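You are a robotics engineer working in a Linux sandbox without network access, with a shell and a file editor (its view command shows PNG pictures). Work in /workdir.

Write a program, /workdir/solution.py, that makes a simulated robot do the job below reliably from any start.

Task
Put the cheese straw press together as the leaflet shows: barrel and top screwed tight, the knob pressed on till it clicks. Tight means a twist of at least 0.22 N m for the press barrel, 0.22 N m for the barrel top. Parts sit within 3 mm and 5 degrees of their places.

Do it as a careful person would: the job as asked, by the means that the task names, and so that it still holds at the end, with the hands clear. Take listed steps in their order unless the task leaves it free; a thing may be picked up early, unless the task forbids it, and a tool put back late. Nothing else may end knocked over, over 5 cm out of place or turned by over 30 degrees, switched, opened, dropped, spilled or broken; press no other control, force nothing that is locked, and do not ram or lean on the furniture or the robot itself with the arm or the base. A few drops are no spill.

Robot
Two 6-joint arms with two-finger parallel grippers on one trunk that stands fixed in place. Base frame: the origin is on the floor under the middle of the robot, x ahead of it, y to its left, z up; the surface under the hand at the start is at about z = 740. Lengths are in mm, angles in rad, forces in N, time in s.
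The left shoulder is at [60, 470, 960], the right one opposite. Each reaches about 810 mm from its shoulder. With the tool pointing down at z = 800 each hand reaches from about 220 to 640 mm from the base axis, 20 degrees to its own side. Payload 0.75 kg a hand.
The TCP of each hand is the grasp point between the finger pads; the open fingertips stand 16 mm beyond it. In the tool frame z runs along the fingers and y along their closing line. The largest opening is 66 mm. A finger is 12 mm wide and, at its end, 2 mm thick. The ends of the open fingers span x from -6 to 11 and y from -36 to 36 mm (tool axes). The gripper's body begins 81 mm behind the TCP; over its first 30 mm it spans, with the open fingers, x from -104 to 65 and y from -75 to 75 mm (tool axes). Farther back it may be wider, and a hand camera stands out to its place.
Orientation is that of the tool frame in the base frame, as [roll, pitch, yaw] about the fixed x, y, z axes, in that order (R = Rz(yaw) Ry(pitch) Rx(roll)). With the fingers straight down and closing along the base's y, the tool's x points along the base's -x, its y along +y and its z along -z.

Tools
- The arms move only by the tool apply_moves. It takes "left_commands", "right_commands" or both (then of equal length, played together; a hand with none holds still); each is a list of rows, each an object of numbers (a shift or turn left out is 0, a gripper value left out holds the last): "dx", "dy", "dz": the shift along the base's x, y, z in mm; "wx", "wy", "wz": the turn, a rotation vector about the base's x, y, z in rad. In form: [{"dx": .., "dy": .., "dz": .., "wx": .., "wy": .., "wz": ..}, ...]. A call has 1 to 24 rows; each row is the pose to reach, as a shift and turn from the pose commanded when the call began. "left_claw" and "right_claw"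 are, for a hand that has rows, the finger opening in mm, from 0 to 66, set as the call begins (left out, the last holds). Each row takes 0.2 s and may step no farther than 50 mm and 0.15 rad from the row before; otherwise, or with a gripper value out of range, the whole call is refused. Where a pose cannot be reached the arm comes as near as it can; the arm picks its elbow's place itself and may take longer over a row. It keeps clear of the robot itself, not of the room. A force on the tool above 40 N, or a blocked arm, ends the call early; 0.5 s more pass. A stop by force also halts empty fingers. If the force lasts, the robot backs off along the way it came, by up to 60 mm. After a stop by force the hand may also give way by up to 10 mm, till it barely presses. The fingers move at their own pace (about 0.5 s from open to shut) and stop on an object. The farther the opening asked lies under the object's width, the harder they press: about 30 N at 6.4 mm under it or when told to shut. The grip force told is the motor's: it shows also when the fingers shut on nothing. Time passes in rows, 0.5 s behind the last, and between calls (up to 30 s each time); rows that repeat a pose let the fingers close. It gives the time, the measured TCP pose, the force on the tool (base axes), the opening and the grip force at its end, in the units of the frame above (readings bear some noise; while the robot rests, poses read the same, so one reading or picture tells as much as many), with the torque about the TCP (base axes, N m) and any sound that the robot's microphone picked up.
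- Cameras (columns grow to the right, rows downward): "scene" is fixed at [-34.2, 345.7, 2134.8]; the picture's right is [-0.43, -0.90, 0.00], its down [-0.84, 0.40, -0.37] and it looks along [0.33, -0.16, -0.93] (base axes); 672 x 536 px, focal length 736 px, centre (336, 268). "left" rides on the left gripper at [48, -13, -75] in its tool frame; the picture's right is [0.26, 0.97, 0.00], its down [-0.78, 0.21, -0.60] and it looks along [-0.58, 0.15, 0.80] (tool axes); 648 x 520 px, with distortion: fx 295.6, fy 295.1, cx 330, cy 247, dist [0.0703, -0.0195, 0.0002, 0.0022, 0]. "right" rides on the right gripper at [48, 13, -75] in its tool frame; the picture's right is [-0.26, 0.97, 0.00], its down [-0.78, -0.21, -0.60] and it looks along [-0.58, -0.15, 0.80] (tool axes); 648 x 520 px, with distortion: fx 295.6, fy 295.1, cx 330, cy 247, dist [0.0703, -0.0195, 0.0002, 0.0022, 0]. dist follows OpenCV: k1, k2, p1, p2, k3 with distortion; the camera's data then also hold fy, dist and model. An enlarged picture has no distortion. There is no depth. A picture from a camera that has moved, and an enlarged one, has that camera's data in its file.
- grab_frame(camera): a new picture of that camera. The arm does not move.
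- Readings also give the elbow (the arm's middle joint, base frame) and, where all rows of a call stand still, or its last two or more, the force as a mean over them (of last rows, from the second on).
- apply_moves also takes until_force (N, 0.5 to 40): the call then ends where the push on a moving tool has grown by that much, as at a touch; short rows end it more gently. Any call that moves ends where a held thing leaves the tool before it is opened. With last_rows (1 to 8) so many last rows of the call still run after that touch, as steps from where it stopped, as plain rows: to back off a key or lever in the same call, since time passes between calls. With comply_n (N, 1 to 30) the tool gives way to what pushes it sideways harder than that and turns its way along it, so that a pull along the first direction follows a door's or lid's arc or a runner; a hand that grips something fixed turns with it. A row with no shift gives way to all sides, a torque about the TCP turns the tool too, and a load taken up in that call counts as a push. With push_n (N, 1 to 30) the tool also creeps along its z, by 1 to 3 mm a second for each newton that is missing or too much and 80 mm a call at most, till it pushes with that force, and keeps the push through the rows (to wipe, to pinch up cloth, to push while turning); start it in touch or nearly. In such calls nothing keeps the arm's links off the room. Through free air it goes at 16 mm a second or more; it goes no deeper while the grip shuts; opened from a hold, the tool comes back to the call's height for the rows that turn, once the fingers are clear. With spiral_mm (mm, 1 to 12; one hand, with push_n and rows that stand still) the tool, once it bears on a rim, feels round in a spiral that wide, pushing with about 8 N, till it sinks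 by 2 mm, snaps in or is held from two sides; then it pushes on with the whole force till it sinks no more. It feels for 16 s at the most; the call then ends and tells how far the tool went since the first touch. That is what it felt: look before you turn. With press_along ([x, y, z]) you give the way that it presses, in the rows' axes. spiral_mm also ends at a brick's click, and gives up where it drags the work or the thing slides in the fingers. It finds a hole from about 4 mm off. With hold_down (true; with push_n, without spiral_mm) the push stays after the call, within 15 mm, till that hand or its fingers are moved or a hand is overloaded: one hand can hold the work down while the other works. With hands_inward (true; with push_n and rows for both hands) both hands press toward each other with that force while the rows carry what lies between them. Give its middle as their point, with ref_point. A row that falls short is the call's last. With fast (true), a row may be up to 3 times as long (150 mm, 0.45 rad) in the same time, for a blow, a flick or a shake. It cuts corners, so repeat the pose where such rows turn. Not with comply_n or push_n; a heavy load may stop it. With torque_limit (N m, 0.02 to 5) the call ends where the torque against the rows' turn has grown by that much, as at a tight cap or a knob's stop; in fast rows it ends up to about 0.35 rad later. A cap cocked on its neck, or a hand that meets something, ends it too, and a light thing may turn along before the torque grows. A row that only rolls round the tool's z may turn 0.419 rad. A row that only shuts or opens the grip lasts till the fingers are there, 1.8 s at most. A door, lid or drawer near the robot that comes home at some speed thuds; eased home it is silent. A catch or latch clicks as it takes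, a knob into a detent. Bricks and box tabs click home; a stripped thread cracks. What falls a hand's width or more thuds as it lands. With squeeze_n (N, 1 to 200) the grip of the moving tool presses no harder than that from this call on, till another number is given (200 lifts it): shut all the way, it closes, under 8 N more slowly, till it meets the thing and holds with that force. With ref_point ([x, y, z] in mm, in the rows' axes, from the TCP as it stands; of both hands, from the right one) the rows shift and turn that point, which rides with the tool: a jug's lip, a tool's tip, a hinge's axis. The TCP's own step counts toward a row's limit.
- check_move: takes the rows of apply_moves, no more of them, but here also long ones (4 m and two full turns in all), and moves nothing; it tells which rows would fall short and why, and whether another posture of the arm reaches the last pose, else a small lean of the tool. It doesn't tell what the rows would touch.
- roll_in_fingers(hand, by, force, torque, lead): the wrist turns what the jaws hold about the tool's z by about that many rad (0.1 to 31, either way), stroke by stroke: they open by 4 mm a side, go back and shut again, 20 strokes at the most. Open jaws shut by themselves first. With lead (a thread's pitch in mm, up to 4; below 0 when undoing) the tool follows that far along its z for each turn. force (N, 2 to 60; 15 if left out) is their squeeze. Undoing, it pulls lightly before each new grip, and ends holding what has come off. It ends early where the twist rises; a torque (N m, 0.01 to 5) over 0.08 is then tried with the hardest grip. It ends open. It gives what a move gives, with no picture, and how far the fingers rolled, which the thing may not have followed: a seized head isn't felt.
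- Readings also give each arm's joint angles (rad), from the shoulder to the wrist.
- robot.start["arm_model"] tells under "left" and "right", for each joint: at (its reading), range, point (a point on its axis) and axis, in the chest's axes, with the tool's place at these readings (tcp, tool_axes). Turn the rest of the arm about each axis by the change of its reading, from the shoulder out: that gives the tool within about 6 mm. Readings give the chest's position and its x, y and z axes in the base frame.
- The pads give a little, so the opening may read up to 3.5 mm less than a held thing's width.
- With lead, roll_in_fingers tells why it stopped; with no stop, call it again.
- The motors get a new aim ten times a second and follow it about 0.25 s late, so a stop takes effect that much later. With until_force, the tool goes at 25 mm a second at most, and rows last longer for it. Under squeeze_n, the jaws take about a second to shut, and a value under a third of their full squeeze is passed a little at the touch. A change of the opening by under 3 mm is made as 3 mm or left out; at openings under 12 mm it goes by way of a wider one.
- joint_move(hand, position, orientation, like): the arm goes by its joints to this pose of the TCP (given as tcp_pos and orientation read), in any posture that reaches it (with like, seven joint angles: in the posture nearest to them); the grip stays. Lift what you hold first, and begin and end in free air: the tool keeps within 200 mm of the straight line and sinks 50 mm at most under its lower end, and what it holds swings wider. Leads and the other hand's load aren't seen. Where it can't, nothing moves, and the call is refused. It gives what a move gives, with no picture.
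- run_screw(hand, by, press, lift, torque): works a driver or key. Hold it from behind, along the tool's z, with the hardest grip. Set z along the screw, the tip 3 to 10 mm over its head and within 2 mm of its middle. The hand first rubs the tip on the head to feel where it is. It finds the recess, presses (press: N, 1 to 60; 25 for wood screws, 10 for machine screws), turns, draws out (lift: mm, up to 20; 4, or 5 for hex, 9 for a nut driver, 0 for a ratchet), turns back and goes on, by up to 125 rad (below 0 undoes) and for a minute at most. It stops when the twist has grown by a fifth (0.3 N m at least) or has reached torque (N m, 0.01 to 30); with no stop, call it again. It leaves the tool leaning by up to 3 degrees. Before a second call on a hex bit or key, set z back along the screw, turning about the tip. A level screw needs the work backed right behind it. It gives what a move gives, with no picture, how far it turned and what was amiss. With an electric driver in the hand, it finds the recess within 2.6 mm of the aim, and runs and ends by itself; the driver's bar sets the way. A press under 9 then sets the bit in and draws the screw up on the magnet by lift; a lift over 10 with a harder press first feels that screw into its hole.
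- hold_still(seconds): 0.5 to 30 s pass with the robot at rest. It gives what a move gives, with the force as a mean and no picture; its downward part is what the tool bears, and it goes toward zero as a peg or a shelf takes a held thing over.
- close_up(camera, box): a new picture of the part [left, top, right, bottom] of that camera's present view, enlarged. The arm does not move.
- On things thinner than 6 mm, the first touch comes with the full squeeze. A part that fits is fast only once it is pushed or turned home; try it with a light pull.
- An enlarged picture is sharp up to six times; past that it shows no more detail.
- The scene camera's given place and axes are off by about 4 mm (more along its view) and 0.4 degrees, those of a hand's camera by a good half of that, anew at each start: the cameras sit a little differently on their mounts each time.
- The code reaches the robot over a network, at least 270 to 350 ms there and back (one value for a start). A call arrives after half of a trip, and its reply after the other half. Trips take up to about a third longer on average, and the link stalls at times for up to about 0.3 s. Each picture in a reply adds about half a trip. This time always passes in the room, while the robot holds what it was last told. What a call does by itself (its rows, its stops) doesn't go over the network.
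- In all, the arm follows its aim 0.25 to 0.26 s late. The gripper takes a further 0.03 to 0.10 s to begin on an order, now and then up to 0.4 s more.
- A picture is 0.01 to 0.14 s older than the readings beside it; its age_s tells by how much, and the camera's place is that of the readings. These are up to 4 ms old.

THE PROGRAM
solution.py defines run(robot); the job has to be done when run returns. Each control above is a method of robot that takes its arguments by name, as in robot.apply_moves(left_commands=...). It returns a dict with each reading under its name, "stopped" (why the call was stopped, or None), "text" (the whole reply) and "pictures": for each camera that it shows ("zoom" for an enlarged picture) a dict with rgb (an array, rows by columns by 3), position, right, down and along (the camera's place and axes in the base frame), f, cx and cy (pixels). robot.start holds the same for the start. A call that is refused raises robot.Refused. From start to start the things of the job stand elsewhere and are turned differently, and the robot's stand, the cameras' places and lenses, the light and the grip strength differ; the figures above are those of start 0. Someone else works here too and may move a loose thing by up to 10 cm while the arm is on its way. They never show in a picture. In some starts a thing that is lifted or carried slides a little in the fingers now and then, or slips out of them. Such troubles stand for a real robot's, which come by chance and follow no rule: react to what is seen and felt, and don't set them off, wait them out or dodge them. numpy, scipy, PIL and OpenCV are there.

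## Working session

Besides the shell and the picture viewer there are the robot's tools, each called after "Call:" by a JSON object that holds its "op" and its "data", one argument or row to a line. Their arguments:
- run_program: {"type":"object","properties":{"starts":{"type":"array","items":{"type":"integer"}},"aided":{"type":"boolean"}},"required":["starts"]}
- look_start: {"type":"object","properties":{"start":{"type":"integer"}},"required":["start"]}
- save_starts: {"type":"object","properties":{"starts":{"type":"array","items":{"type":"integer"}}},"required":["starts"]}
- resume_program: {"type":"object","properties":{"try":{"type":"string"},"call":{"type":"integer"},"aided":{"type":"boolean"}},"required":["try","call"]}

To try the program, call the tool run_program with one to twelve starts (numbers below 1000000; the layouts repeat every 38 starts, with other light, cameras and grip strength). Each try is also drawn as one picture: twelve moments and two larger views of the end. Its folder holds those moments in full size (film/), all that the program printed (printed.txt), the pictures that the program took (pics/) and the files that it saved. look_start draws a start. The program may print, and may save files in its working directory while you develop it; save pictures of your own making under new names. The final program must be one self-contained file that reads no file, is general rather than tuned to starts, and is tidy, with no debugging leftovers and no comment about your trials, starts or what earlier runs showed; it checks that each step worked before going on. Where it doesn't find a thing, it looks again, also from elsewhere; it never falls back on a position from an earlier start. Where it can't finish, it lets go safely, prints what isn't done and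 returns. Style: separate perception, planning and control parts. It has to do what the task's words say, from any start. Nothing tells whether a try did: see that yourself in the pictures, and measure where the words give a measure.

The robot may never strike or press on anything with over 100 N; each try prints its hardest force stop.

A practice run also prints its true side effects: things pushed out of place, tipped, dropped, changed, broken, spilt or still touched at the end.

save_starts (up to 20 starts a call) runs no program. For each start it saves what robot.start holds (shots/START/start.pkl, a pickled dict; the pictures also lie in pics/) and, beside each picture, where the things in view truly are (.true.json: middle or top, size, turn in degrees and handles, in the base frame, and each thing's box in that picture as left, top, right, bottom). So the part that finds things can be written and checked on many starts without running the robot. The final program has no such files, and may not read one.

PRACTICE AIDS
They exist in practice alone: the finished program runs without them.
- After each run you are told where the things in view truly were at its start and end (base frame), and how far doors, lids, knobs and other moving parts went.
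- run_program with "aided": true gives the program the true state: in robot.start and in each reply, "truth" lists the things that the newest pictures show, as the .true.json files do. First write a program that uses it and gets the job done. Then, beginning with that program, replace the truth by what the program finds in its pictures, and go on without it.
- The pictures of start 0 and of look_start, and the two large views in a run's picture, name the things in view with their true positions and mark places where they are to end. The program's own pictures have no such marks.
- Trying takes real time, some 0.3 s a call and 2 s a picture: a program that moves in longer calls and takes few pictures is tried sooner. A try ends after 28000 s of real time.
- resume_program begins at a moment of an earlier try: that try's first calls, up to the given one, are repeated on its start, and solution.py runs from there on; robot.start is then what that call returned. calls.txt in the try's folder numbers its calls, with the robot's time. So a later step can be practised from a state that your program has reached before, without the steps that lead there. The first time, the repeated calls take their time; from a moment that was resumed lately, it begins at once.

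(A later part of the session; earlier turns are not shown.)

```bash
cd /workdir; cat > dev/lib0.py <<'EOF'
import numpy as np, pickle, json, time
from scipy.spatial.transform import Rotation as Rot
def Rx(a): c,s=np.cos(a),np.sin(a); return np.array([[1,0,0],[0,c,-s],[0,s,c]])
def Ry(a): c,s=np.cos(a),np.sin(a); return np.array([[c,0,s],[0,1,0],[-s,0,c]])
def Rz(a): c,s=np.cos(a),np.sin(a); return np.array([[c,-s,0],[s,c,0],[0,0,1]])
def rv(v): return Rot.from_rotvec(v).as_matrix()
def lg(R): return Rot.from_matrix(R).as_rotvec()
def eul(e): return Rot.from_euler('xyz',e).as_matrix()
DOWN=np.diag([-1.,1,-1])
SH={'left':np.array([60,470,960.]),'right':np.array([60,-470,960.])}
def fk(hand,q):
    m=-1 if hand=='left' else 1
    R=Rz(m*q[0])@Ry(q[1]); e=SH[hand]+R@[60,0,300]
    R=R@Ry(q[2]); w=e+R@[0,0,300]
    R=R@Rz(m*q[3])@Ry(q[4])@Rz(m*q[5])
    return w+R@[0,0,199.8],R
def q6(r,hand):
    a=r[hand+'_joint angles']; return np.array(a[:2]+a[3:])
def tool(az,tilt=0,roll=0):
    return Rz(az)@Ry(np.pi-tilt)@Rz(roll)
class Arm:
    def __init__(s,robot,hand):
        s.robot=robot; s.hand=hand; s.r=robot.start
        s.p,s.R=s.pose()
    def pose(s):
        return np.array(s.r[s.hand+'_tcp_pos']),eul(s.r[s.hand+'_orientation'])
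    def rows(s,poses,claw=None,**kw):
        for i in range(0,len(poses),24):
            ch=poses[i:i+24]
            rows=[dict(zip(('dx','dy','dz','wx','wy','wz'),map(float,[*(p-s.p),*lg(R@s.R.T)]))) for p,R in ch]
            a={s.hand+'_commands':rows}
            if claw is not None: a[s.hand+'_claw']=claw
            s.r=s.robot.apply_moves(**a,**kw)
            s.p,s.R=ch[-1]
            if s.r['stopped']:
                print('STOP',s.r['stopped']); s.p,s.R=s.pose(); break
        return s.r
    def line(s,p,R=None,step=35,astep=0.12,hold=2,**kw):
        p=np.array(p,float); R=s.R if R is None else R
        w=lg(R@s.R.T)
        n=int(max(1,np.ceil(np.linalg.norm(p-s.p)/step),np.ceil(np.linalg.norm(w)/astep)))
        return s.rows([(s.p+(p-s.p)*k/n,rv(w*k/n)@s.R) for k in range(1,n+1)]+[(p,R)]*hold,**kw)
LOG=[]
def shot(robot,cam,box=None,tag='',arms=()):
    r=robot.grab_frame(camera=cam) if box is None else robot.close_up(camera=cam,box=[int(round(b)) for b in box])
    pic=r['pictures'][cam if box is None else 'zoom']
    LOG.append(dict(tag=tag,cam=cam,box=box,pic=pic,truth=r.get('truth'),read={a.hand:a.r for a in arms},cmd={a.hand:(a.p,a.R) for a in arms}))
    return pic
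def save(): pickle.dump(LOG,open('log.pkl','wb'))
def proj(pic,P):
    d=np.asarray(P,float)-pic['position']
    z=d@pic['along']
    return np.stack([pic['cx']+pic['f']*(d@pic['right'])/z,pic['cy']+pic['f']*(d@pic['down'])/z],-1)
def truth(r): return {t['name']:t for t in r['truth']}
EOF
cat > solution.py <<'EOF'
import sys; sys.path.insert(0,'/workdir/dev')
from lib0 import *
def run(robot):
    L=Arm(robot,'left'); Rr=Arm(robot,'right'); arms=(L,Rr)
    print(fk('left',q6(robot.start,'left')), fk('right',q6(robot.start,'right')))
    T=truth(robot.start)
    sc=robot.start['pictures']['scene']
    L.line(L.p+[0,0,30]); L.line([300,560,1050]); Rr.line([250,-400,1050])
    shot(robot,'scene',tag='scene',arms=arms)
    for n,t in T.items():
        if n in('maple board',): continue
        c=proj(sc,t['centre']); h=45 if n!='leaflet' else 170
        shot(robot,'scene',[max(0,c[0]-h*1.25),max(0,c[1]-h),min(671,c[0]+h*1.25),min(535,c[1]+h)],tag='scene '+n,arms=arms)
    for n,t in T.items():
        if n in('maple board','leaflet'): continue
        c=np.array(t['centre'])
        A=L if c[1]>50 else Rr
        d=c-SH[A.hand]; az=np.arctan2(d[1],d[0]); u=np.array([np.cos(az),np.sin(az),0])
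        top=t['foot_top_z'][1]
        for k,(back,up) in enumerate([(0,90),(35,35),(90,40)]):
            p=c-u*back; p[2]=top+up
            if k==0: A.line([A.p[0],A.p[1],1000]); A.line([p[0],p[1],1000],tool(az))
            A.line(p,tool(az))
            pic=shot(robot,A.hand,tag=n,arms=arms)
            cc=proj(pic,c); dist=(c-pic['position'])@pic['along']; h=max(t['size'])*0.75*296/dist+20
            shot(robot,A.hand,[max(0,cc[0]-h*1.25),max(0,cc[1]-h),min(647,cc[0]+h*1.25),min(519,cc[1]+h)],tag=n+' zoom',arms=arms)
        A.line([A.p[0],A.p[1],1000])
        A.line([300,560,1050] if A is L else [250,-400,1050],DOWN)
    save()
EOF
```

```text
(no output)
```

Call:
{"op": "run_program", "data": {
  "starts": [18],
  "aided": true
}}

```text
start 18: the program ran to its end; ended at 165 s after 117 calls; force stops 0; side effects: none; picture: runs/004_start18/film.png
truly, at the start (base frame, mm): press foot ring middle [441.0, 119.0, 758.0], turned -63.0 degrees; star die middle [464.0, 335.0, 756.0], turned 0.0 degrees; plunger middle [607.0, -55.0, 832.0], turned -32.0 degrees; finger yoke middle [412.0, 488.0, 755.0], turned 13.0 degrees; stop collar middle [569.0, 78.0, 749.0], turned -10.0 degrees; press barrel middle [598.0, 227.0, 795.0], turned -42.0 degrees; barrel top middle [349.0, 72.0, 748.0], turned -19.0 degrees; palm knob middle [518.0, -238.0, 765.0], turned -122.0 degrees; maple board middle [451.0, -139.0, 745.0], turned -96.0 degrees; maple board middle [421.0, 428.0, 745.0], turned -90.0 degrees; leaflet middle [770.0, 162.0, 873.0], turned -84.0 degrees
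truly, at the end (base frame, mm): press foot ring middle [441.0, 119.0, 758.0], turned -63.0 degrees; star die middle [464.0, 335.0, 756.0], turned 0.0 degrees; plunger middle [607.0, -55.0, 832.0], turned -32.0 degrees; finger yoke middle [412.0, 488.0, 755.0], turned 13.0 degrees; stop collar middle [569.0, 78.0, 749.0], turned -10.0 degrees; press barrel middle [598.0, 227.0, 795.0], turned -42.0 degrees; barrel top middle [349.0, 72.0, 748.0], turned -19.0 degrees; palm knob middle [518.0, -238.0, 765.0], turned -122.0 degrees; maple board middle [421.0, 428.0, 745.0], turned -90.0 degrees
(array([ 393.79613253,  212.51071168, 1010.80524359]), array([[-0.99993733,  0.00223299, -0.01097065],
       [ 0.00211232,  0.99993728,  0.01099918],
       [ 0.01099452,  0.01097531, -0.99987932]])) (array([ 346.18351633,  -77.17381802, 1026.03093636]), array([[-9.99983464e-01, -8.48109687e-04, -5.68788559e-03],
       [-7.84337398e-04,  9.99936916e-01, -1.12048239e-02],
       [ 5.69702970e-03, -1.12001774e-02, -9.99921047e-01]]))
```

```bash
cd /workdir; cat > dev/sheet.py <<'EOF'
import numpy as np, cv2, pickle, sys
def sheet(ims,cols,path,labels=None,scale=1):
    ims=[cv2.resize(i,None,fx=scale,fy=scale,interpolation=cv2.INTER_AREA) if scale!=1 else i for i in ims]
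    h=max(i.shape[0] for i in ims); w=max(i.shape[1] for i in ims)
    rows=(len(ims)+cols-1)//cols
    W=np.zeros((rows*h,cols*w,3),np.uint8)
    for k,i in enumerate(ims):
        y,x=(k//cols)*h,(k%cols)*w
        W[y:y+i.shape[0],x:x+i.shape[1]]=i
        if labels: cv2.putText(W,str(labels[k]),(x+4,y+16),0,0.55,(0,255,255),1,cv2.LINE_AA)
    cv2.imwrite(path,W[...,::-1])
EOF
python3 -c "
import sys; sys.path.insert(0,'dev')
from sheet import *
L=pickle.load(open('runs/004_start18/log.pkl','rb'))
for i,l in enumerate(L): print(i,l['tag'],l['box'],l['pic']['f'])
sheet([l['pic']['rgb'] for l in L[1:10]],3,'pics/a.png')
z=[l for l in L if 'zoom' in l['tag']]
sheet([l['pic']['rgb'] for l in z[:9]],3,'pics/b.png')
sheet([l['pic']['rgb'] for l in z[9:18]],3,'pics/c.png')
sheet([l['pic']['rgb'] for l in z[18:]],3,'pics/d.png')
"
```

```text
0 scene None 650.7
1 scene press foot ring [np.float64(274.39941162097796), np.float64(237.20567256002516), np.float64(386.89941162097796), np.float64(327.20567256002516)] 3869.6
2 scene star die [np.float64(268.98133083344067), np.float64(161.7558871214281), np.float64(381.48133083344067), np.float64(251.7558871214281)] 3875.2
3 scene plunger [np.float64(423.2765912552924), np.float64(264.01506040931037), np.float64(535.7765912552924), np.float64(354.01506040931037)] 3869.6
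4 scene finger yoke [np.float64(231.56471540967175), np.float64(123.05081969962592), np.float64(344.06471540967175), np.float64(213.05081969962592)] 3875.2
5 scene stop collar [np.float64(362.5558673860431), np.float64(250.39536727256893), np.float64(475.0558673860431), np.float64(340.39536727256893)] 3875.2
6 scene press barrel [np.float64(358.68206610069853), np.float64(169.61056895563306), np.float64(471.18206610069853), np.float64(259.6105689556331)] 3875.2
7 scene barrel top [np.float64(216.87960732764049), np.float64(268.7862435278662), np.float64(329.3796073276405), np.float64(358.7862435278662)] 3875.2
8 scene palm knob [np.float64(392.12670010616614), np.float64(426.6818976194688), np.float64(504.62670010616614), np.float64(516.6818976194688)] 3869.6
9 scene leaflet [np.float64(326.36516584663514), np.float64(15.00921062660953), 671, np.float64(355.0092106266095)] 1025.8
10 press foot ring None 295.6
11 press foot ring zoom [np.float64(213.80672444926006), np.float64(37.29008512593414), np.float64(445.35334866615483), np.float64(222.52738449944997)] 837.6
12 press foot ring None 295.6
13 press foot ring zoom [np.float64(171.41347256207092), np.float64(140.97429803258035), np.float64(442.0437400296949), np.float64(357.4785120066795)] 716.2
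14 press foot ring None 295.6
15 press foot ring zoom [np.float64(174.42611220997955), np.float64(223.94332780633619), np.float64(403.4680124982127), np.float64(407.17684803692276)] 846.3
16 star die None 295.6
17 star die zoom [np.float64(228.62921570544142), np.float64(50.93373825001322), np.float64(434.46989809107447), np.float64(215.60628415851966)] 942.6
18 star die None 295.6
19 star die zoom [np.float64(197.78328832072035), np.float64(142.20061276327974), np.float64(427.1917132837864), np.float64(325.7273527337326)] 839.0
20 star die None 295.6
21 star die zoom [np.float64(190.0939142914626), np.float64(240.9755370598595), np.float64(390.31098472477345), np.float64(401.14919340650823)] 966.5
22 plunger None 295.6
23 plunger zoom [np.float64(220.94932855122232), np.float64(85.01614202821412), np.float64(576.4890025187049), np.float64(369.4478812022002)] 550.5
24 plunger None 295.6
25 plunger zoom [np.float64(225.83093231287125), np.float64(151.65714198832313), np.float64(631.1324688261157), np.float64(475.89837119891865)] 487.7
26 plunger None 295.6
27 plunger zoom [np.float64(256.6874679560149), np.float64(195.9851350211789), np.float64(616.4332293701054), np.float64(483.78174415245127)] 549.0
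28 finger yoke None 295.6
29 finger yoke zoom [np.float64(106.89815257437533), 0, np.float64(556.7693013306261), np.float64(313.67897870049893)] 440.4
30 finger yoke None 295.6
31 finger yoke zoom [np.float64(57.02042255306662), np.float64(24.780031165153076), np.float64(572.3273679387288), np.float64(437.0255874736829)] 382.8
32 finger yoke None 295.6
33 finger yoke zoom [np.float64(77.28557246811681), np.float64(141.14068137342252), np.float64(508.35253560141075), np.float64(485.9942518800577)] 456.9
34 stop collar None 295.6
35 stop collar zoom [np.float64(178.0447214063399), np.float64(183.5815713890997), np.float64(295.65595559155446), np.float64(277.67055873727134)] 1636.7
36 stop collar None 295.6
37 stop collar zoom [np.float64(124.93682251529982), np.float64(311.54116676394887), np.float64(258.3215995754369), np.float64(418.2489884120585)] 1476.0
38 stop collar None 295.6
39 stop collar zoom [np.float64(130.04198879475751), np.float64(347.48783509359225), np.float64(248.79428470692608), np.float64(442.48967182332706)] 1658.2
40 press barrel None 295.6
41 press barrel zoom [np.float64(79.57619793404118), np.float64(58.22918653669407), np.float64(383.44846737248565), np.float64(301.3270020874496)] 644.8
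42 press barrel None 295.6
43 press barrel zoom [np.float64(21.34952483199541), np.float64(139.00488903412088), np.float64(370.7556120299355), np.float64(418.529758792473)] 557.5
44 press barrel None 295.6
45 press barrel zoom [np.float64(37.9969253015899), np.float64(195.50361822913288), np.float64(342.6713587667366), np.float64(439.24316500125025)] 644.3
46 barrel top None 295.6
47 barrel top zoom [np.float64(174.59867252524884), np.float64(167.53300823384765), np.float64(367.67195871595663), np.float64(321.99163718641387)] 1002.5
48 barrel top None 295.6
49 barrel top zoom [np.float64(141.36193902196595), np.float64(246.43441673124443), np.float64(351.0206829644566), np.float64(414.161411885237)] 928.9
50 barrel top None 295.6
51 barrel top zoom [np.float64(134.3501387957876), np.float64(308.3419609494647), np.float64(325.00515948308686), np.float64(460.8659774993041)] 1027.5
52 palm knob None 295.6
53 palm knob zoom [np.float64(364.5431740063731), np.float64(195.0643389076111), np.float64(505.95357723495556), np.float64(308.1926614904771)] 1362.3
54 palm knob None 295.6
55 palm knob zoom [np.float64(390.1925592063669), np.float64(270.84937462516217), np.float64(541.8047278036572), np.float64(392.13910950299436)] 1288.2
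56 palm knob None 295.6
57 palm knob zoom [np.float64(411.0802615124138), np.float64(327.79414371164427), np.float64(552.452544792175), np.float64(440.8919703354532)] 1391.4
```

View /workdir/pics/a.png

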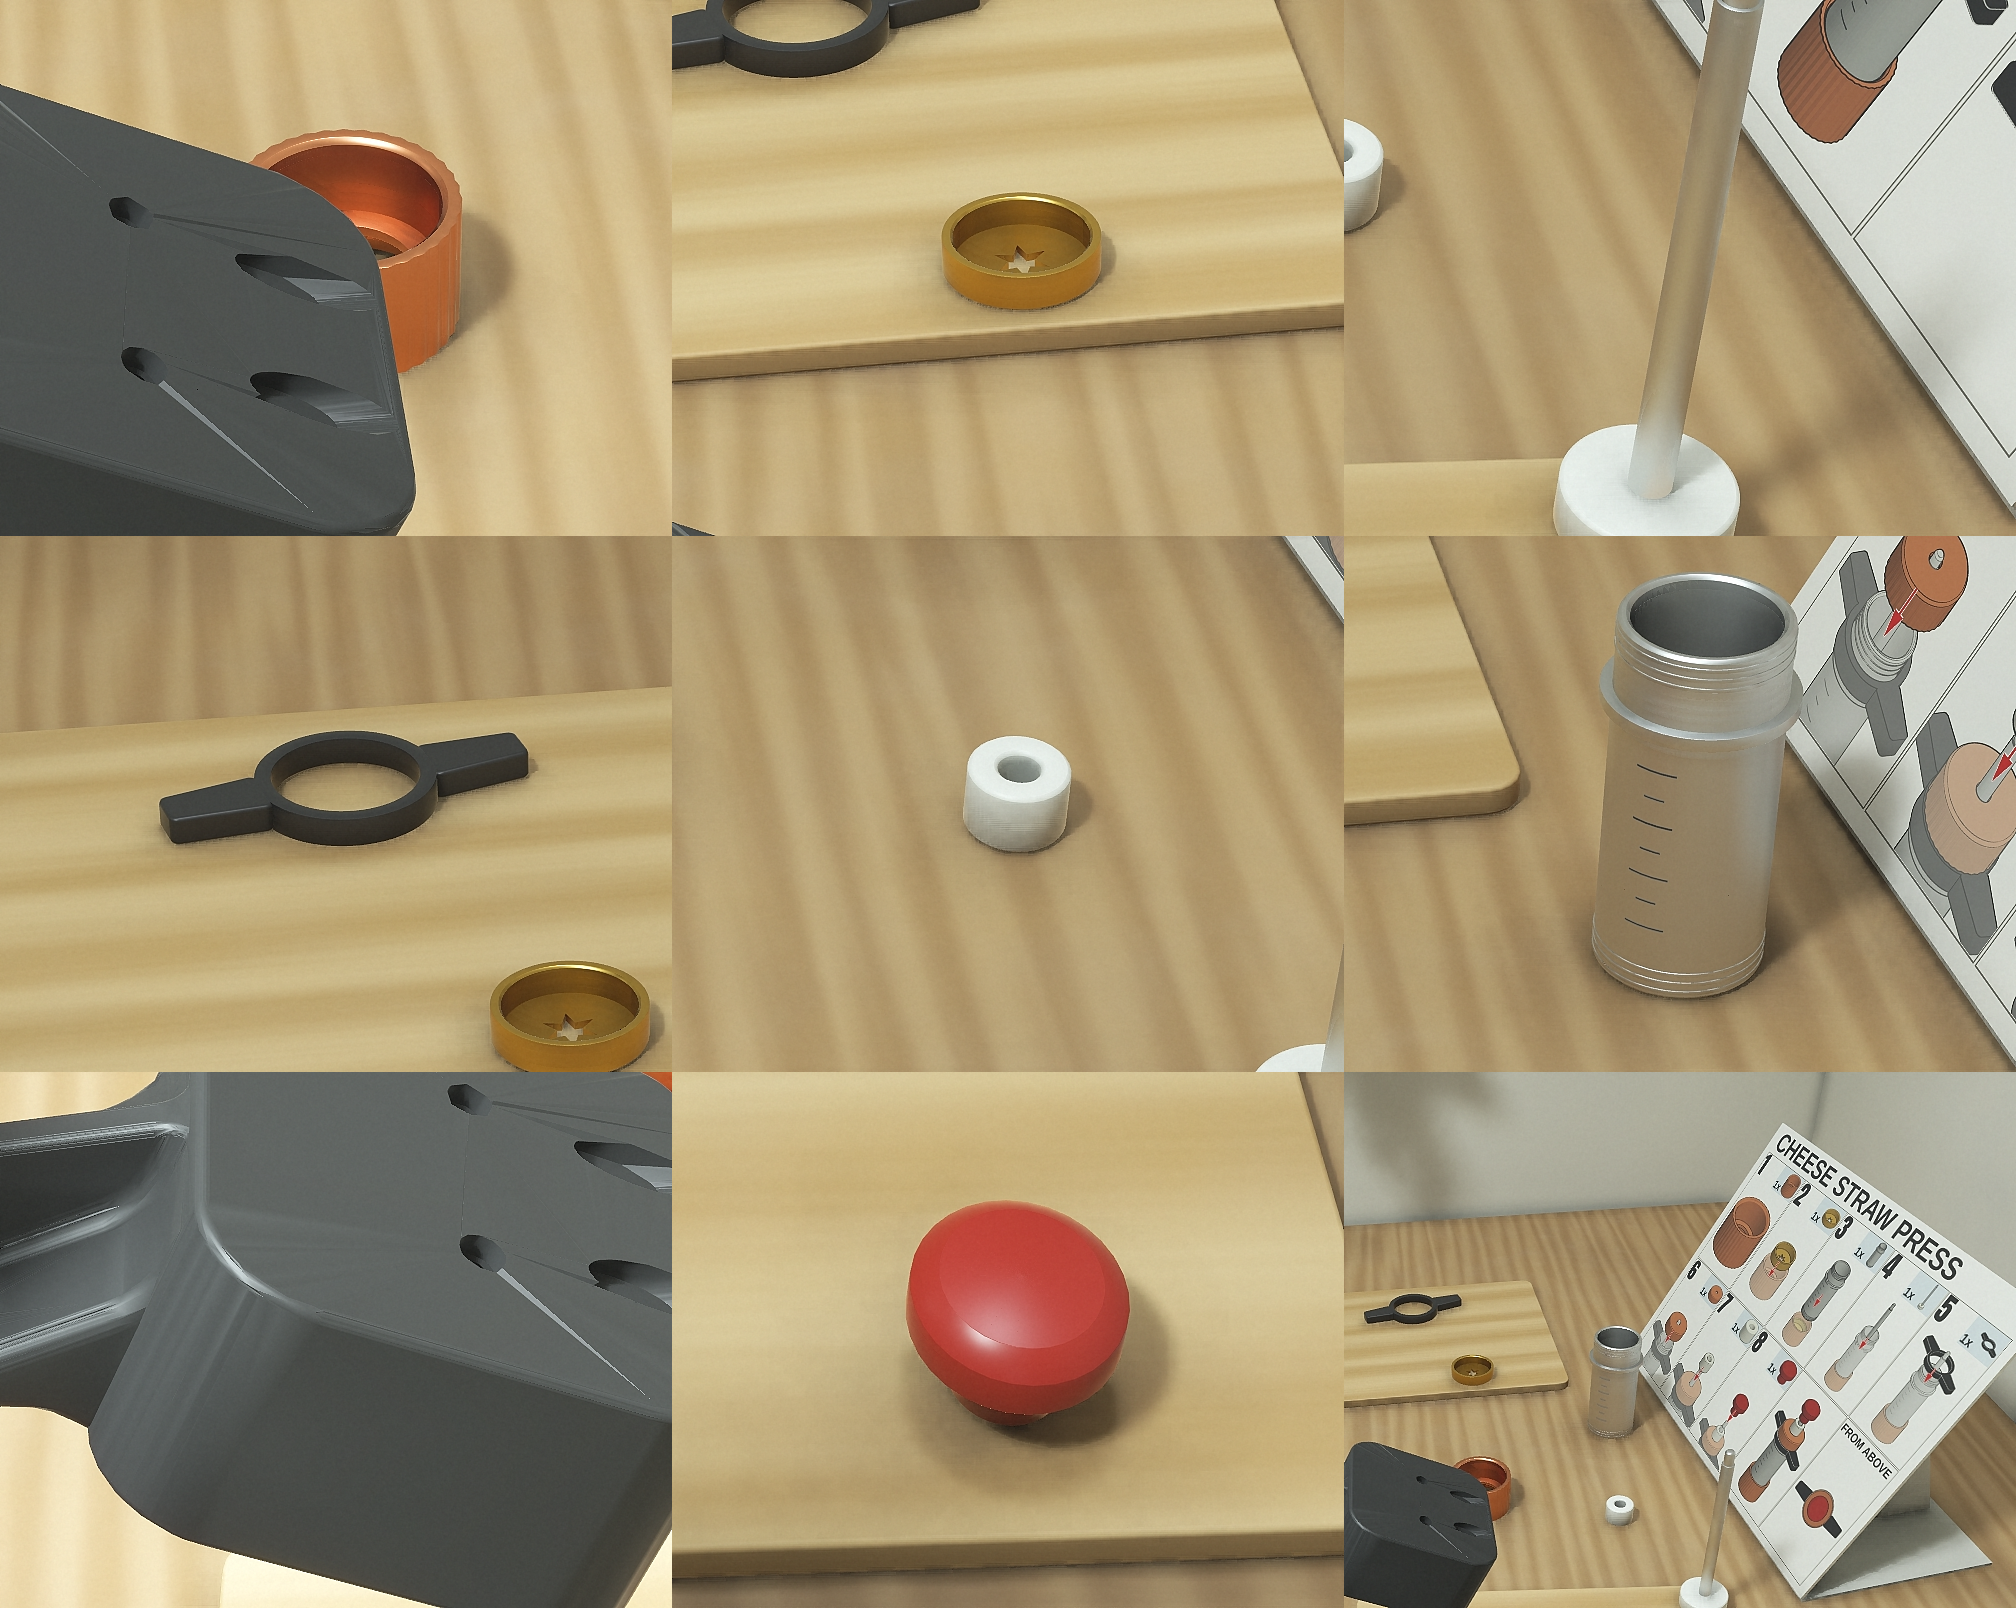

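View /workdir/pics/b.png

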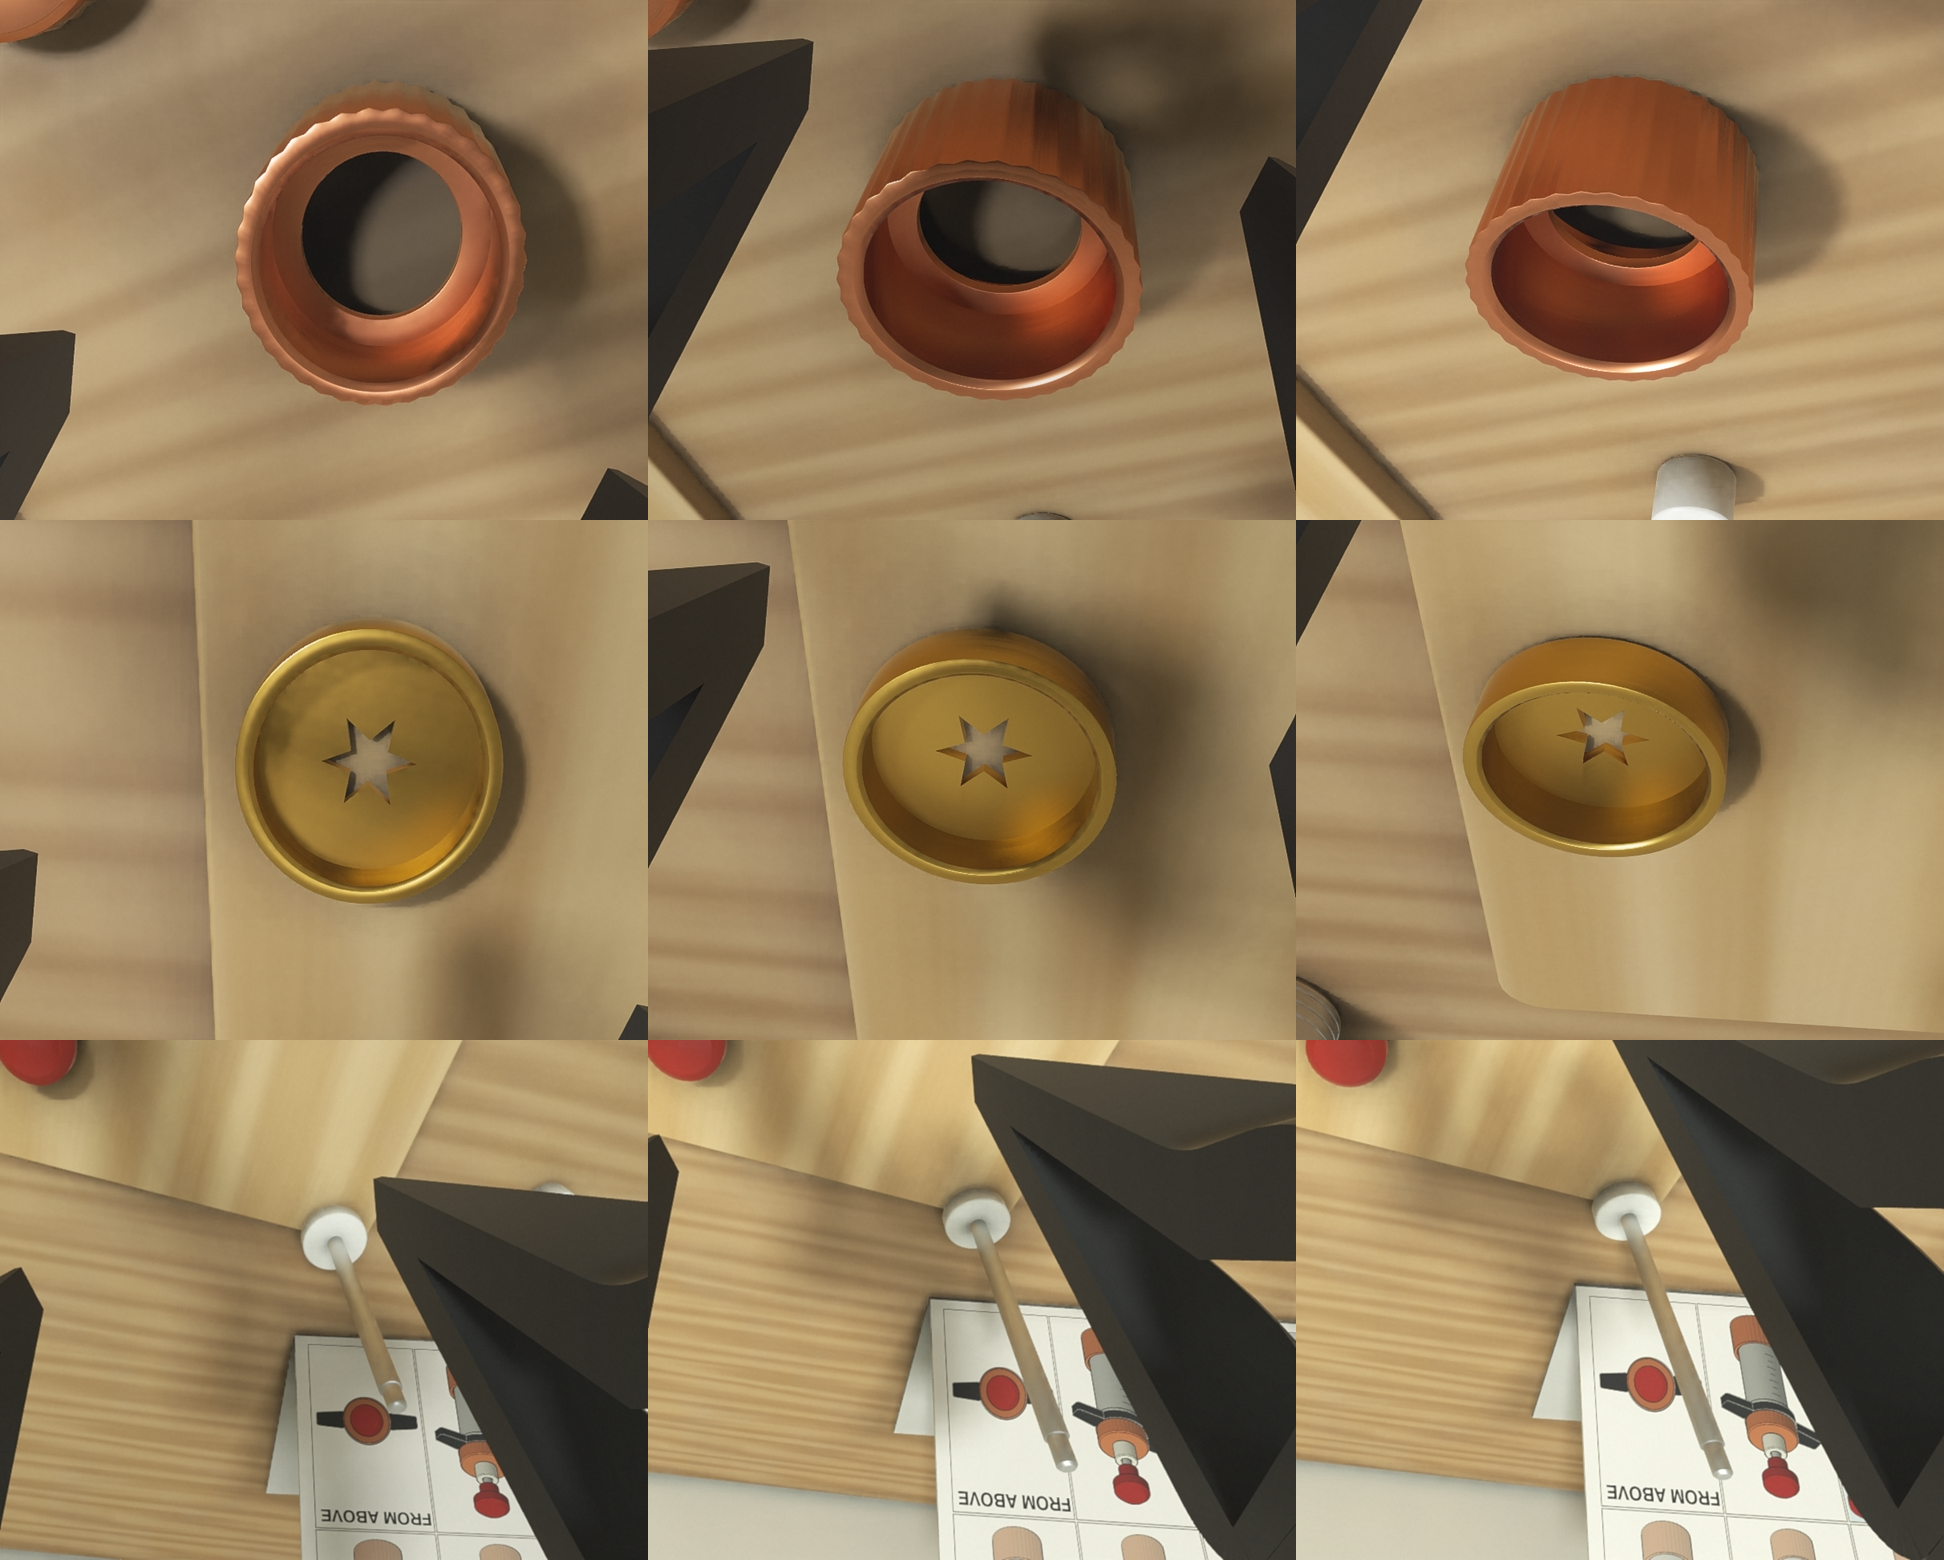

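```bash
cd /workdir; python3 -c "
import sys; sys.path.insert(0,'dev')
from sheet import *
L=pickle.load(open('runs/004_start18/log.pkl','rb'))
sheet([L[i]['pic']['rgb'] for i in (29,33,37,41,45,47,51,55,57)],3,'pics/c.png')
"
```

```text
(no output)
```

View /workdir/pics/c.png

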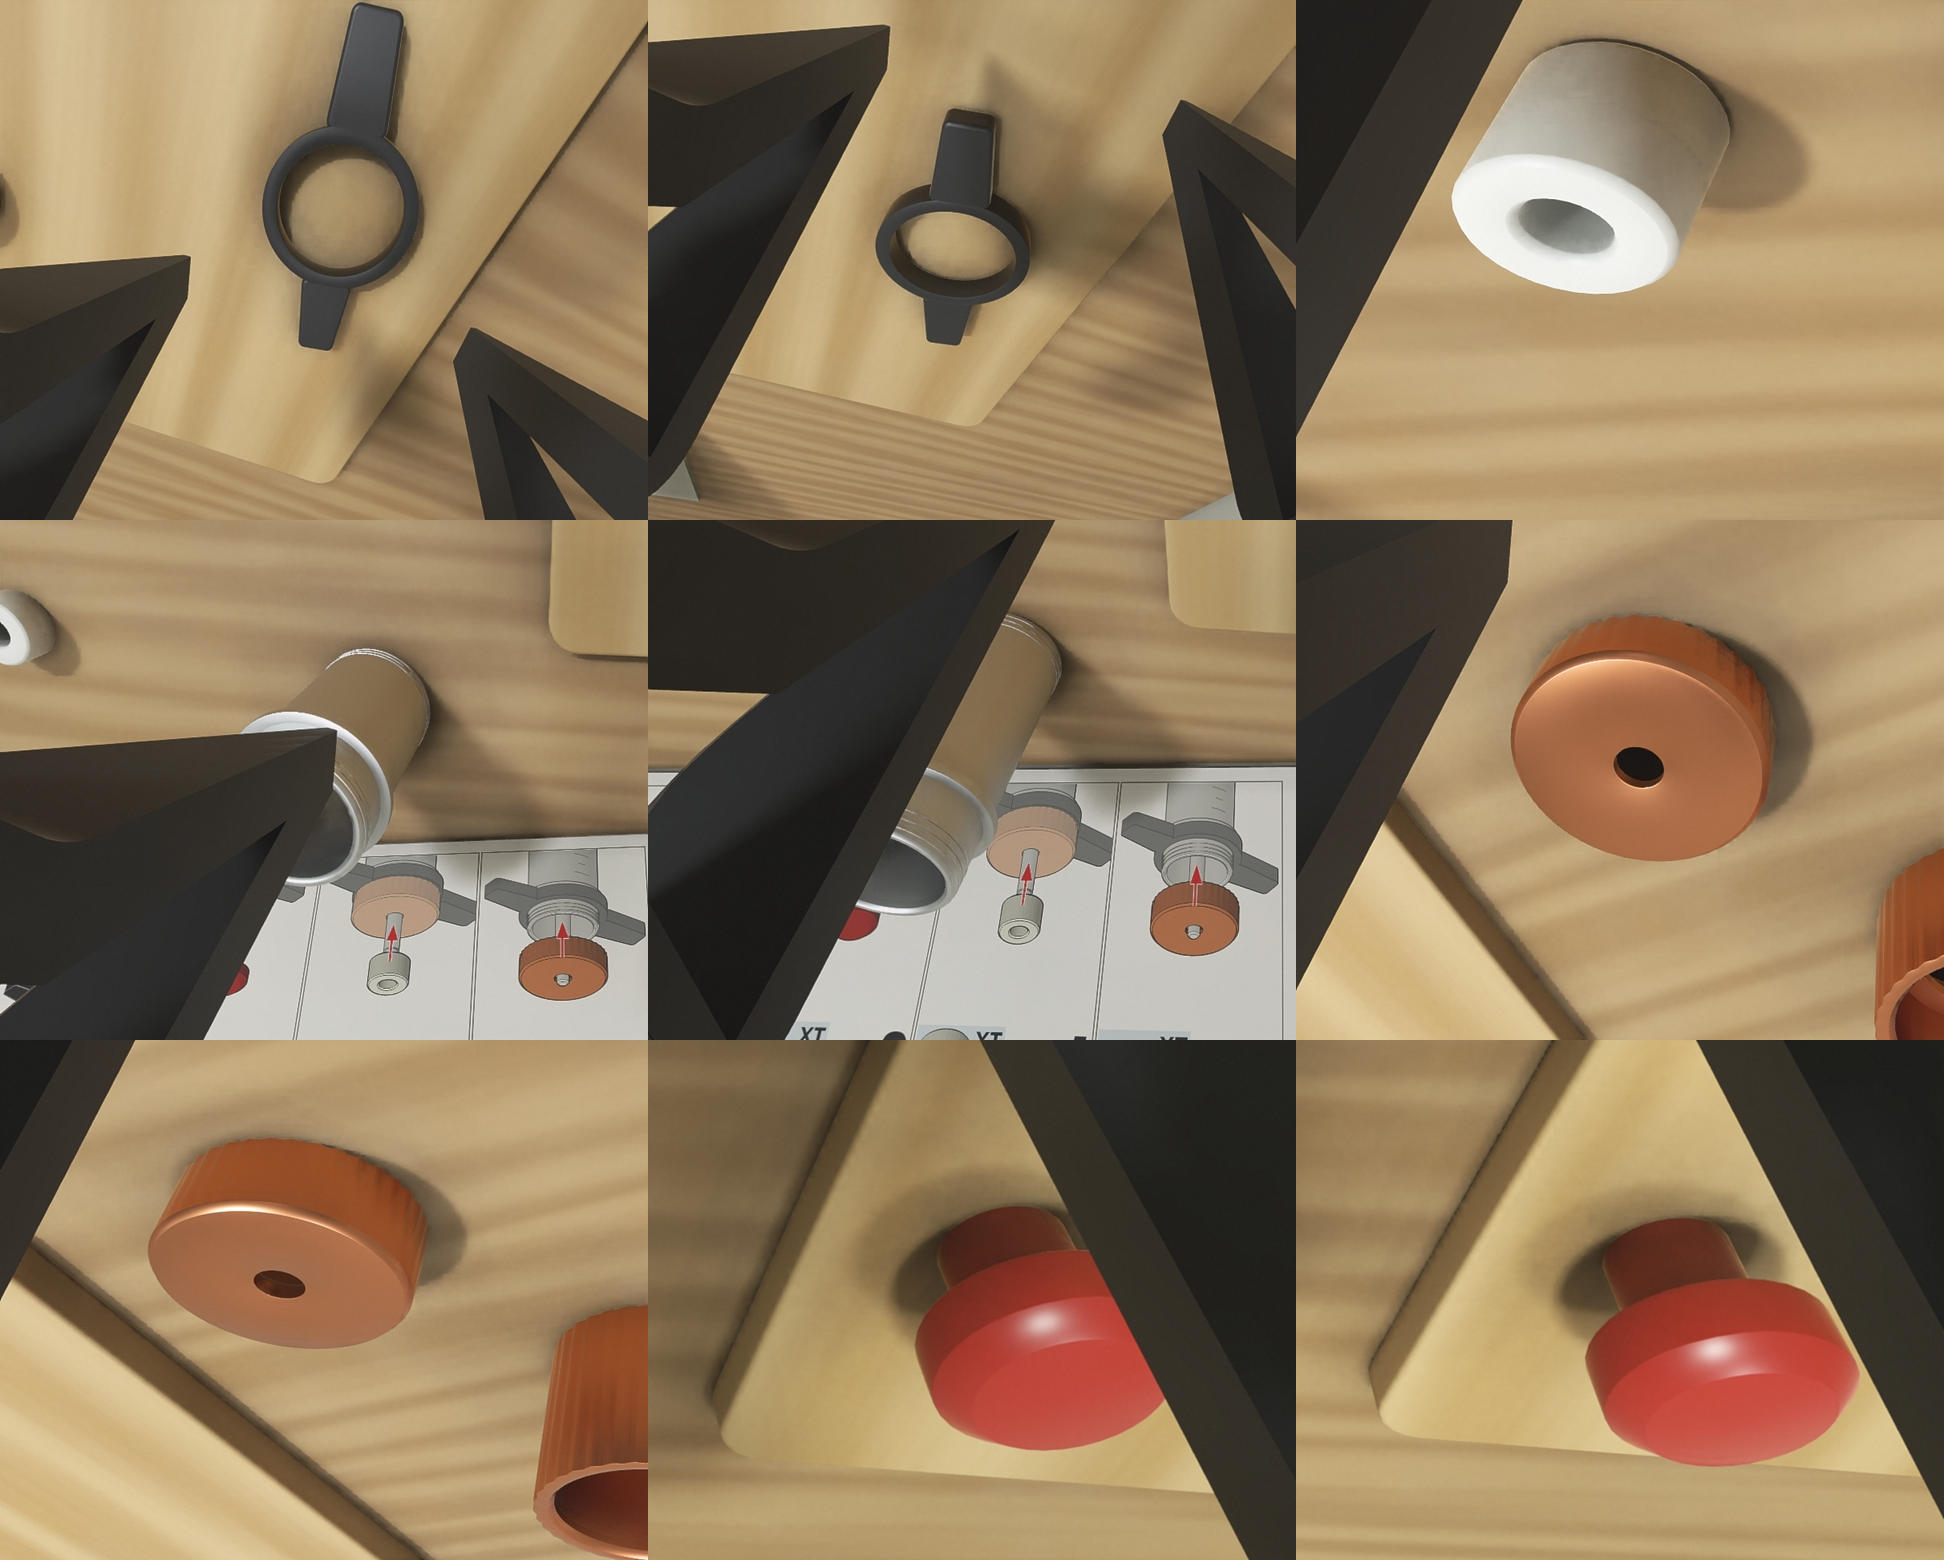

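```bash
cd /workdir; cat >> dev/lib0.py <<'EOF'
LO=np.array([-3.054,-1.815,0.035,-3.054,-1.832,-3.054]); HI=np.array([3.054,1.221,3.106,3.054,2.199,3.054])
def ik(hand,p,R,flip=False):
    m=-1 if hand=='left' else 1
    w=np.asarray(p,float)-R[:,2]*199.8-SH[hand]
    az=np.arctan2(w[1],w[0]); r=np.hypot(w[0],w[1]); d=np.hypot(r,w[2]); a=np.hypot(60,300); b=300.
    if d>=a+b-1: return None
    al=np.arctan2(r,w[2])-np.arccos((a*a+d*d-b*b)/(2*a*d)); q2=al-np.arctan2(60,300)
    q3=np.pi-np.arccos((a*a+b*b-d*d)/(2*a*b))+np.arctan2(60,300)
    M=(Rz(az)@Ry(q2+q3)).T@R
    s=-1 if flip else 1
    q=np.array([m*az,q2,q3,m*np.arctan2(s*M[1,2],s*M[0,2]),s*np.arccos(np.clip(M[2,2],-1,1)),m*np.arctan2(s*M[2,1],-s*M[2,0])])
    return q if np.all(q>LO) and np.all(q<HI) else None
def jmove(A,q1,**kw):
    q0=ik(A.hand,A.p,A.R)
    if q0 is None: q0=q6(A.r,A.hand)
    n=1
    while True:
        P=[fk(A.hand,q0+(q1-q0)*k/n) for k in range(n+1)]
        if all(np.linalg.norm(P[k+1][0]-P[k][0])<40 and np.linalg.norm(lg(P[k+1][1]@P[k][1].T))<0.13 for k in range(n)): break
        n+=1
    return A.rows(P[1:]+[P[-1]]*3,**kw)
EOF
cat > solution.py <<'EOF'
import sys; sys.path.insert(0,'/workdir/dev')
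from lib0 import *
def run(robot):
    t0=time.time(); print('t0',t0)
    L=Arm(robot,'left'); Rr=Arm(robot,'right'); arms=(L,Rr)
    T=truth(robot.start); rng=np.random.default_rng(1)
    sc=robot.start['pictures']['scene']
    park={'left':np.array([-0.9,-0.5,1.9,0,1.6,0]),'right':np.array([-0.9,-0.5,1.9,0,1.6,0])}
    for A in arms:
        A.line([A.p[0],A.p[1],1080]); jmove(A,park[A.hand]); print(A.p)
    shot(robot,'scene',tag='scene',arms=arms)
    lf=np.array(T['leaflet']['centre'])
    c=proj(sc,lf); h=230*sc['f']/((lf-sc['position'])@sc['along'])
    shot(robot,'scene',[max(0,c[0]-h*1.25),max(0,c[1]-h),min(671,c[0]+h*1.25),min(535,c[1]+h)],tag='leaflet',arms=arms)
    for A in arms:
        al=np.array([-0.58,0.15 if A is L else -0.15,0.8]); n=0
        while n<30:
            p=np.array([rng.uniform(300,600),rng.uniform(-100,600) if A is L else rng.uniform(-350,150),rng.uniform(960,1080)])
            if p[0]>lf[0]-170: continue
            R=tool(rng.uniform(-np.pi,np.pi),rng.uniform(0,1.1),rng.uniform(-np.pi,np.pi))
            q=ik(A.hand,p,R)
            if q is None or q[4]<0.4 or abs(q[3])>1.5 or abs(q[5])>2.6: continue
            cp=p+R@[48,0,-75]; d=lf-cp; dn=np.linalg.norm(d)
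            if (R@al)@d/dn<0.88 or dn>560: continue
            dl=R.T@d/dn
            jmove(A,q); n+=1
            shot(robot,A.hand,tag='cal',arms=arms)
            if n%5==0:
                jmove(A,q+rng.choice([-1,1],6)*0.06); jmove(A,q); shot(robot,A.hand,tag='cal2',arms=arms)
        jmove(A,park[A.hand])
    save(); print('t1',time.time())
EOF
```

```text
(no output)
```

Call:
{"op": "run_program", "data": {
  "starts": [18,5,0],
  "aided": true
}}

```text
start 18: the program ran to its end; ended at 330 s after 168 calls; force stops 0; side effects: none; picture: runs/005_start18/film.png
truly, at the start (base frame, mm): press foot ring middle [441.0, 119.0, 758.0], turned -63.0 degrees; star die middle [464.0, 335.0, 756.0], turned 0.0 degrees; plunger middle [607.0, -55.0, 832.0], turned -32.0 degrees; finger yoke middle [412.0, 488.0, 755.0], turned 13.0 degrees; stop collar middle [569.0, 78.0, 749.0], turned -10.0 degrees; press barrel middle [598.0, 227.0, 795.0], turned -42.0 degrees; barrel top middle [349.0, 72.0, 748.0], turned -19.0 degrees; palm knob middle [518.0, -238.0, 765.0], turned -122.0 degrees; maple board middle [451.0, -139.0, 745.0], turned -96.0 degrees; maple board middle [421.0, 428.0, 745.0], turned -90.0 degrees; leaflet middle [770.0, 162.0, 873.0], turned -84.0 degrees
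truly, at the end (base frame, mm): press foot ring middle [441.0, 119.0, 758.0], turned -63.0 degrees; star die middle [464.0, 335.0, 756.0], turned 0.0 degrees; plunger middle [607.0, -55.0, 832.0], turned -32.0 degrees; finger yoke middle [412.0, 488.0, 755.0], turned 13.0 degrees; stop collar middle [569.0, 78.0, 749.0], turned -10.0 degrees; press barrel middle [598.0, 227.0, 795.0], turned -42.0 degrees; barrel top middle [349.0, 72.0, 748.0], turned -19.0 degrees; palm knob middle [518.0, -238.0, 765.0], turned -122.0 degrees
t0 1798108050.5081782
[ 204.622525    652.24726332 1105.22994293]
[ 204.622525   -652.24726332 1105.22994293]
t1 1798108392.701026

start 5: the program ran to its end; ended at 326 s after 170 calls; force stops 0; side effects: none; picture: runs/005_start5/film.png
truly, at the start (base frame, mm): press foot ring middle [390.0, 113.0, 758.0], turned -111.0 degrees; star die middle [514.0, 196.0, 746.0], turned 17.0 degrees; plunger middle [346.0, -58.0, 832.0], turned -40.0 degrees; finger yoke middle [464.0, 507.0, 755.0], turned -135.0 degrees; stop collar middle [497.0, -130.0, 759.0], turned 141.0 degrees; press barrel middle [363.0, 323.0, 805.0], turned -86.0 degrees; barrel top middle [291.0, 104.0, 748.0], turned -63.0 degrees; palm knob middle [441.0, 62.0, 755.0], turned -91.0 degrees; maple board middle [388.0, -138.0, 745.0], turned -97.0 degrees; maple board middle [387.0, 444.0, 745.0], turned -85.0 degrees; leaflet middle [708.0, 160.0, 873.0], turned -84.0 degrees
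truly, at the end (base frame, mm): press foot ring middle [390.0, 113.0, 758.0], turned -111.0 degrees; star die middle [514.0, 196.0, 746.0], turned 17.0 degrees; plunger middle [346.0, -58.0, 832.0], turned -40.0 degrees; finger yoke middle [464.0, 507.0, 755.0], turned -135.0 degrees; stop collar middle [497.0, -130.0, 759.0], turned 141.0 degrees; press barrel middle [363.0, 323.0, 805.0], turned -86.0 degrees; barrel top middle [291.0, 104.0, 748.0], turned -63.0 degrees; palm knob middle [441.0, 62.0, 755.0], turned -91.0 degrees; maple board middle [387.0, 444.0, 745.0], turned -85.0 degrees
t0 1798108054.220496
[ 204.622525    652.24726332 1105.22994293]
[ 204.622525   -652.24726332 1105.22994293]
t1 1798108395.174083

start 0: the program ran to its end; ended at 329 s after 171 calls; force stops 0; side effects: none; picture: runs/005_start0/film.png
truly, at the start (base frame, mm): press foot ring middle [461.0, 154.0, 758.0], turned -87.0 degrees; star die middle [545.0, 423.0, 756.0], turned -83.0 degrees; plunger middle [382.0, -104.0, 832.0], turned -62.0 degrees; finger yoke middle [393.0, 593.0, 755.0], turned 165.0 degrees; stop collar middle [383.0, 134.0, 749.0], turned -165.0 degrees; press barrel middle [573.0, 252.0, 795.0], turned -56.0 degrees; barrel top middle [392.0, 252.0, 748.0], turned 139.0 degrees; palm knob middle [569.0, -10.0, 765.0], turned -165.0 degrees; maple board middle [450.0, -100.0, 745.0], turned -92.0 degrees; maple board middle [459.0, 514.0, 745.0], turned -74.0 degrees; leaflet middle [800.0, 235.0, 873.0], turned -81.0 degrees
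truly, at the end (base frame, mm): press foot ring middle [461.0, 154.0, 758.0], turned -87.0 degrees; star die middle [545.0, 423.0, 756.0], turned -83.0 degrees; plunger middle [382.0, -104.0, 832.0], turned -62.0 degrees; finger yoke middle [393.0, 593.0, 755.0], turned 165.0 degrees; stop collar middle [383.0, 134.0, 749.0], turned -165.0 degrees; press barrel middle [573.0, 252.0, 795.0], turned -56.0 degrees; barrel top middle [392.0, 252.0, 748.0], turned 139.0 degrees; palm knob middle [569.0, -10.0, 765.0], turned -165.0 degrees
t0 1798108051.7144325
[ 204.622525    652.24726332 1105.22994293]
[ 204.622525   -652.24726332 1105.22994293]
t1 1798108390.3804033
```

```bash
cd /workdir; ls runs; tail -n 20 runs/00[5-7]*/printed.txt
```

```text
002_start0
003_start0
004_start18
005_start0
005_start18
005_start5
==> runs/005_start0/printed.txt <==
t0 1798108051.7144325
[ 204.622525    652.24726332 1105.22994293]
[ 204.622525   -652.24726332 1105.22994293]
t1 1798108390.3804033

==> runs/005_start18/printed.txt <==
t0 1798108050.5081782
[ 204.622525    652.24726332 1105.22994293]
[ 204.622525   -652.24726332 1105.22994293]
t1 1798108392.701026

==> runs/005_start5/printed.txt <==
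t0 1798108054.220496
[ 204.622525    652.24726332 1105.22994293]
[ 204.622525   -652.24726332 1105.22994293]
t1 1798108395.174083
```

```bash
cd /workdir; python3 -c "
import sys; sys.path.insert(0,'dev')
from sheet import *
ims=[]
for s in (18,5,0):
    L=pickle.load(open(f'runs/005_start{s}/log.pkl','rb'))
    ims+=[L[0]['pic']['rgb'],L[1]['pic']['rgb']]
sheet(ims[0::2]+ims[1::2],3,'pics/c.png')
"
```

```text
(no output)
```

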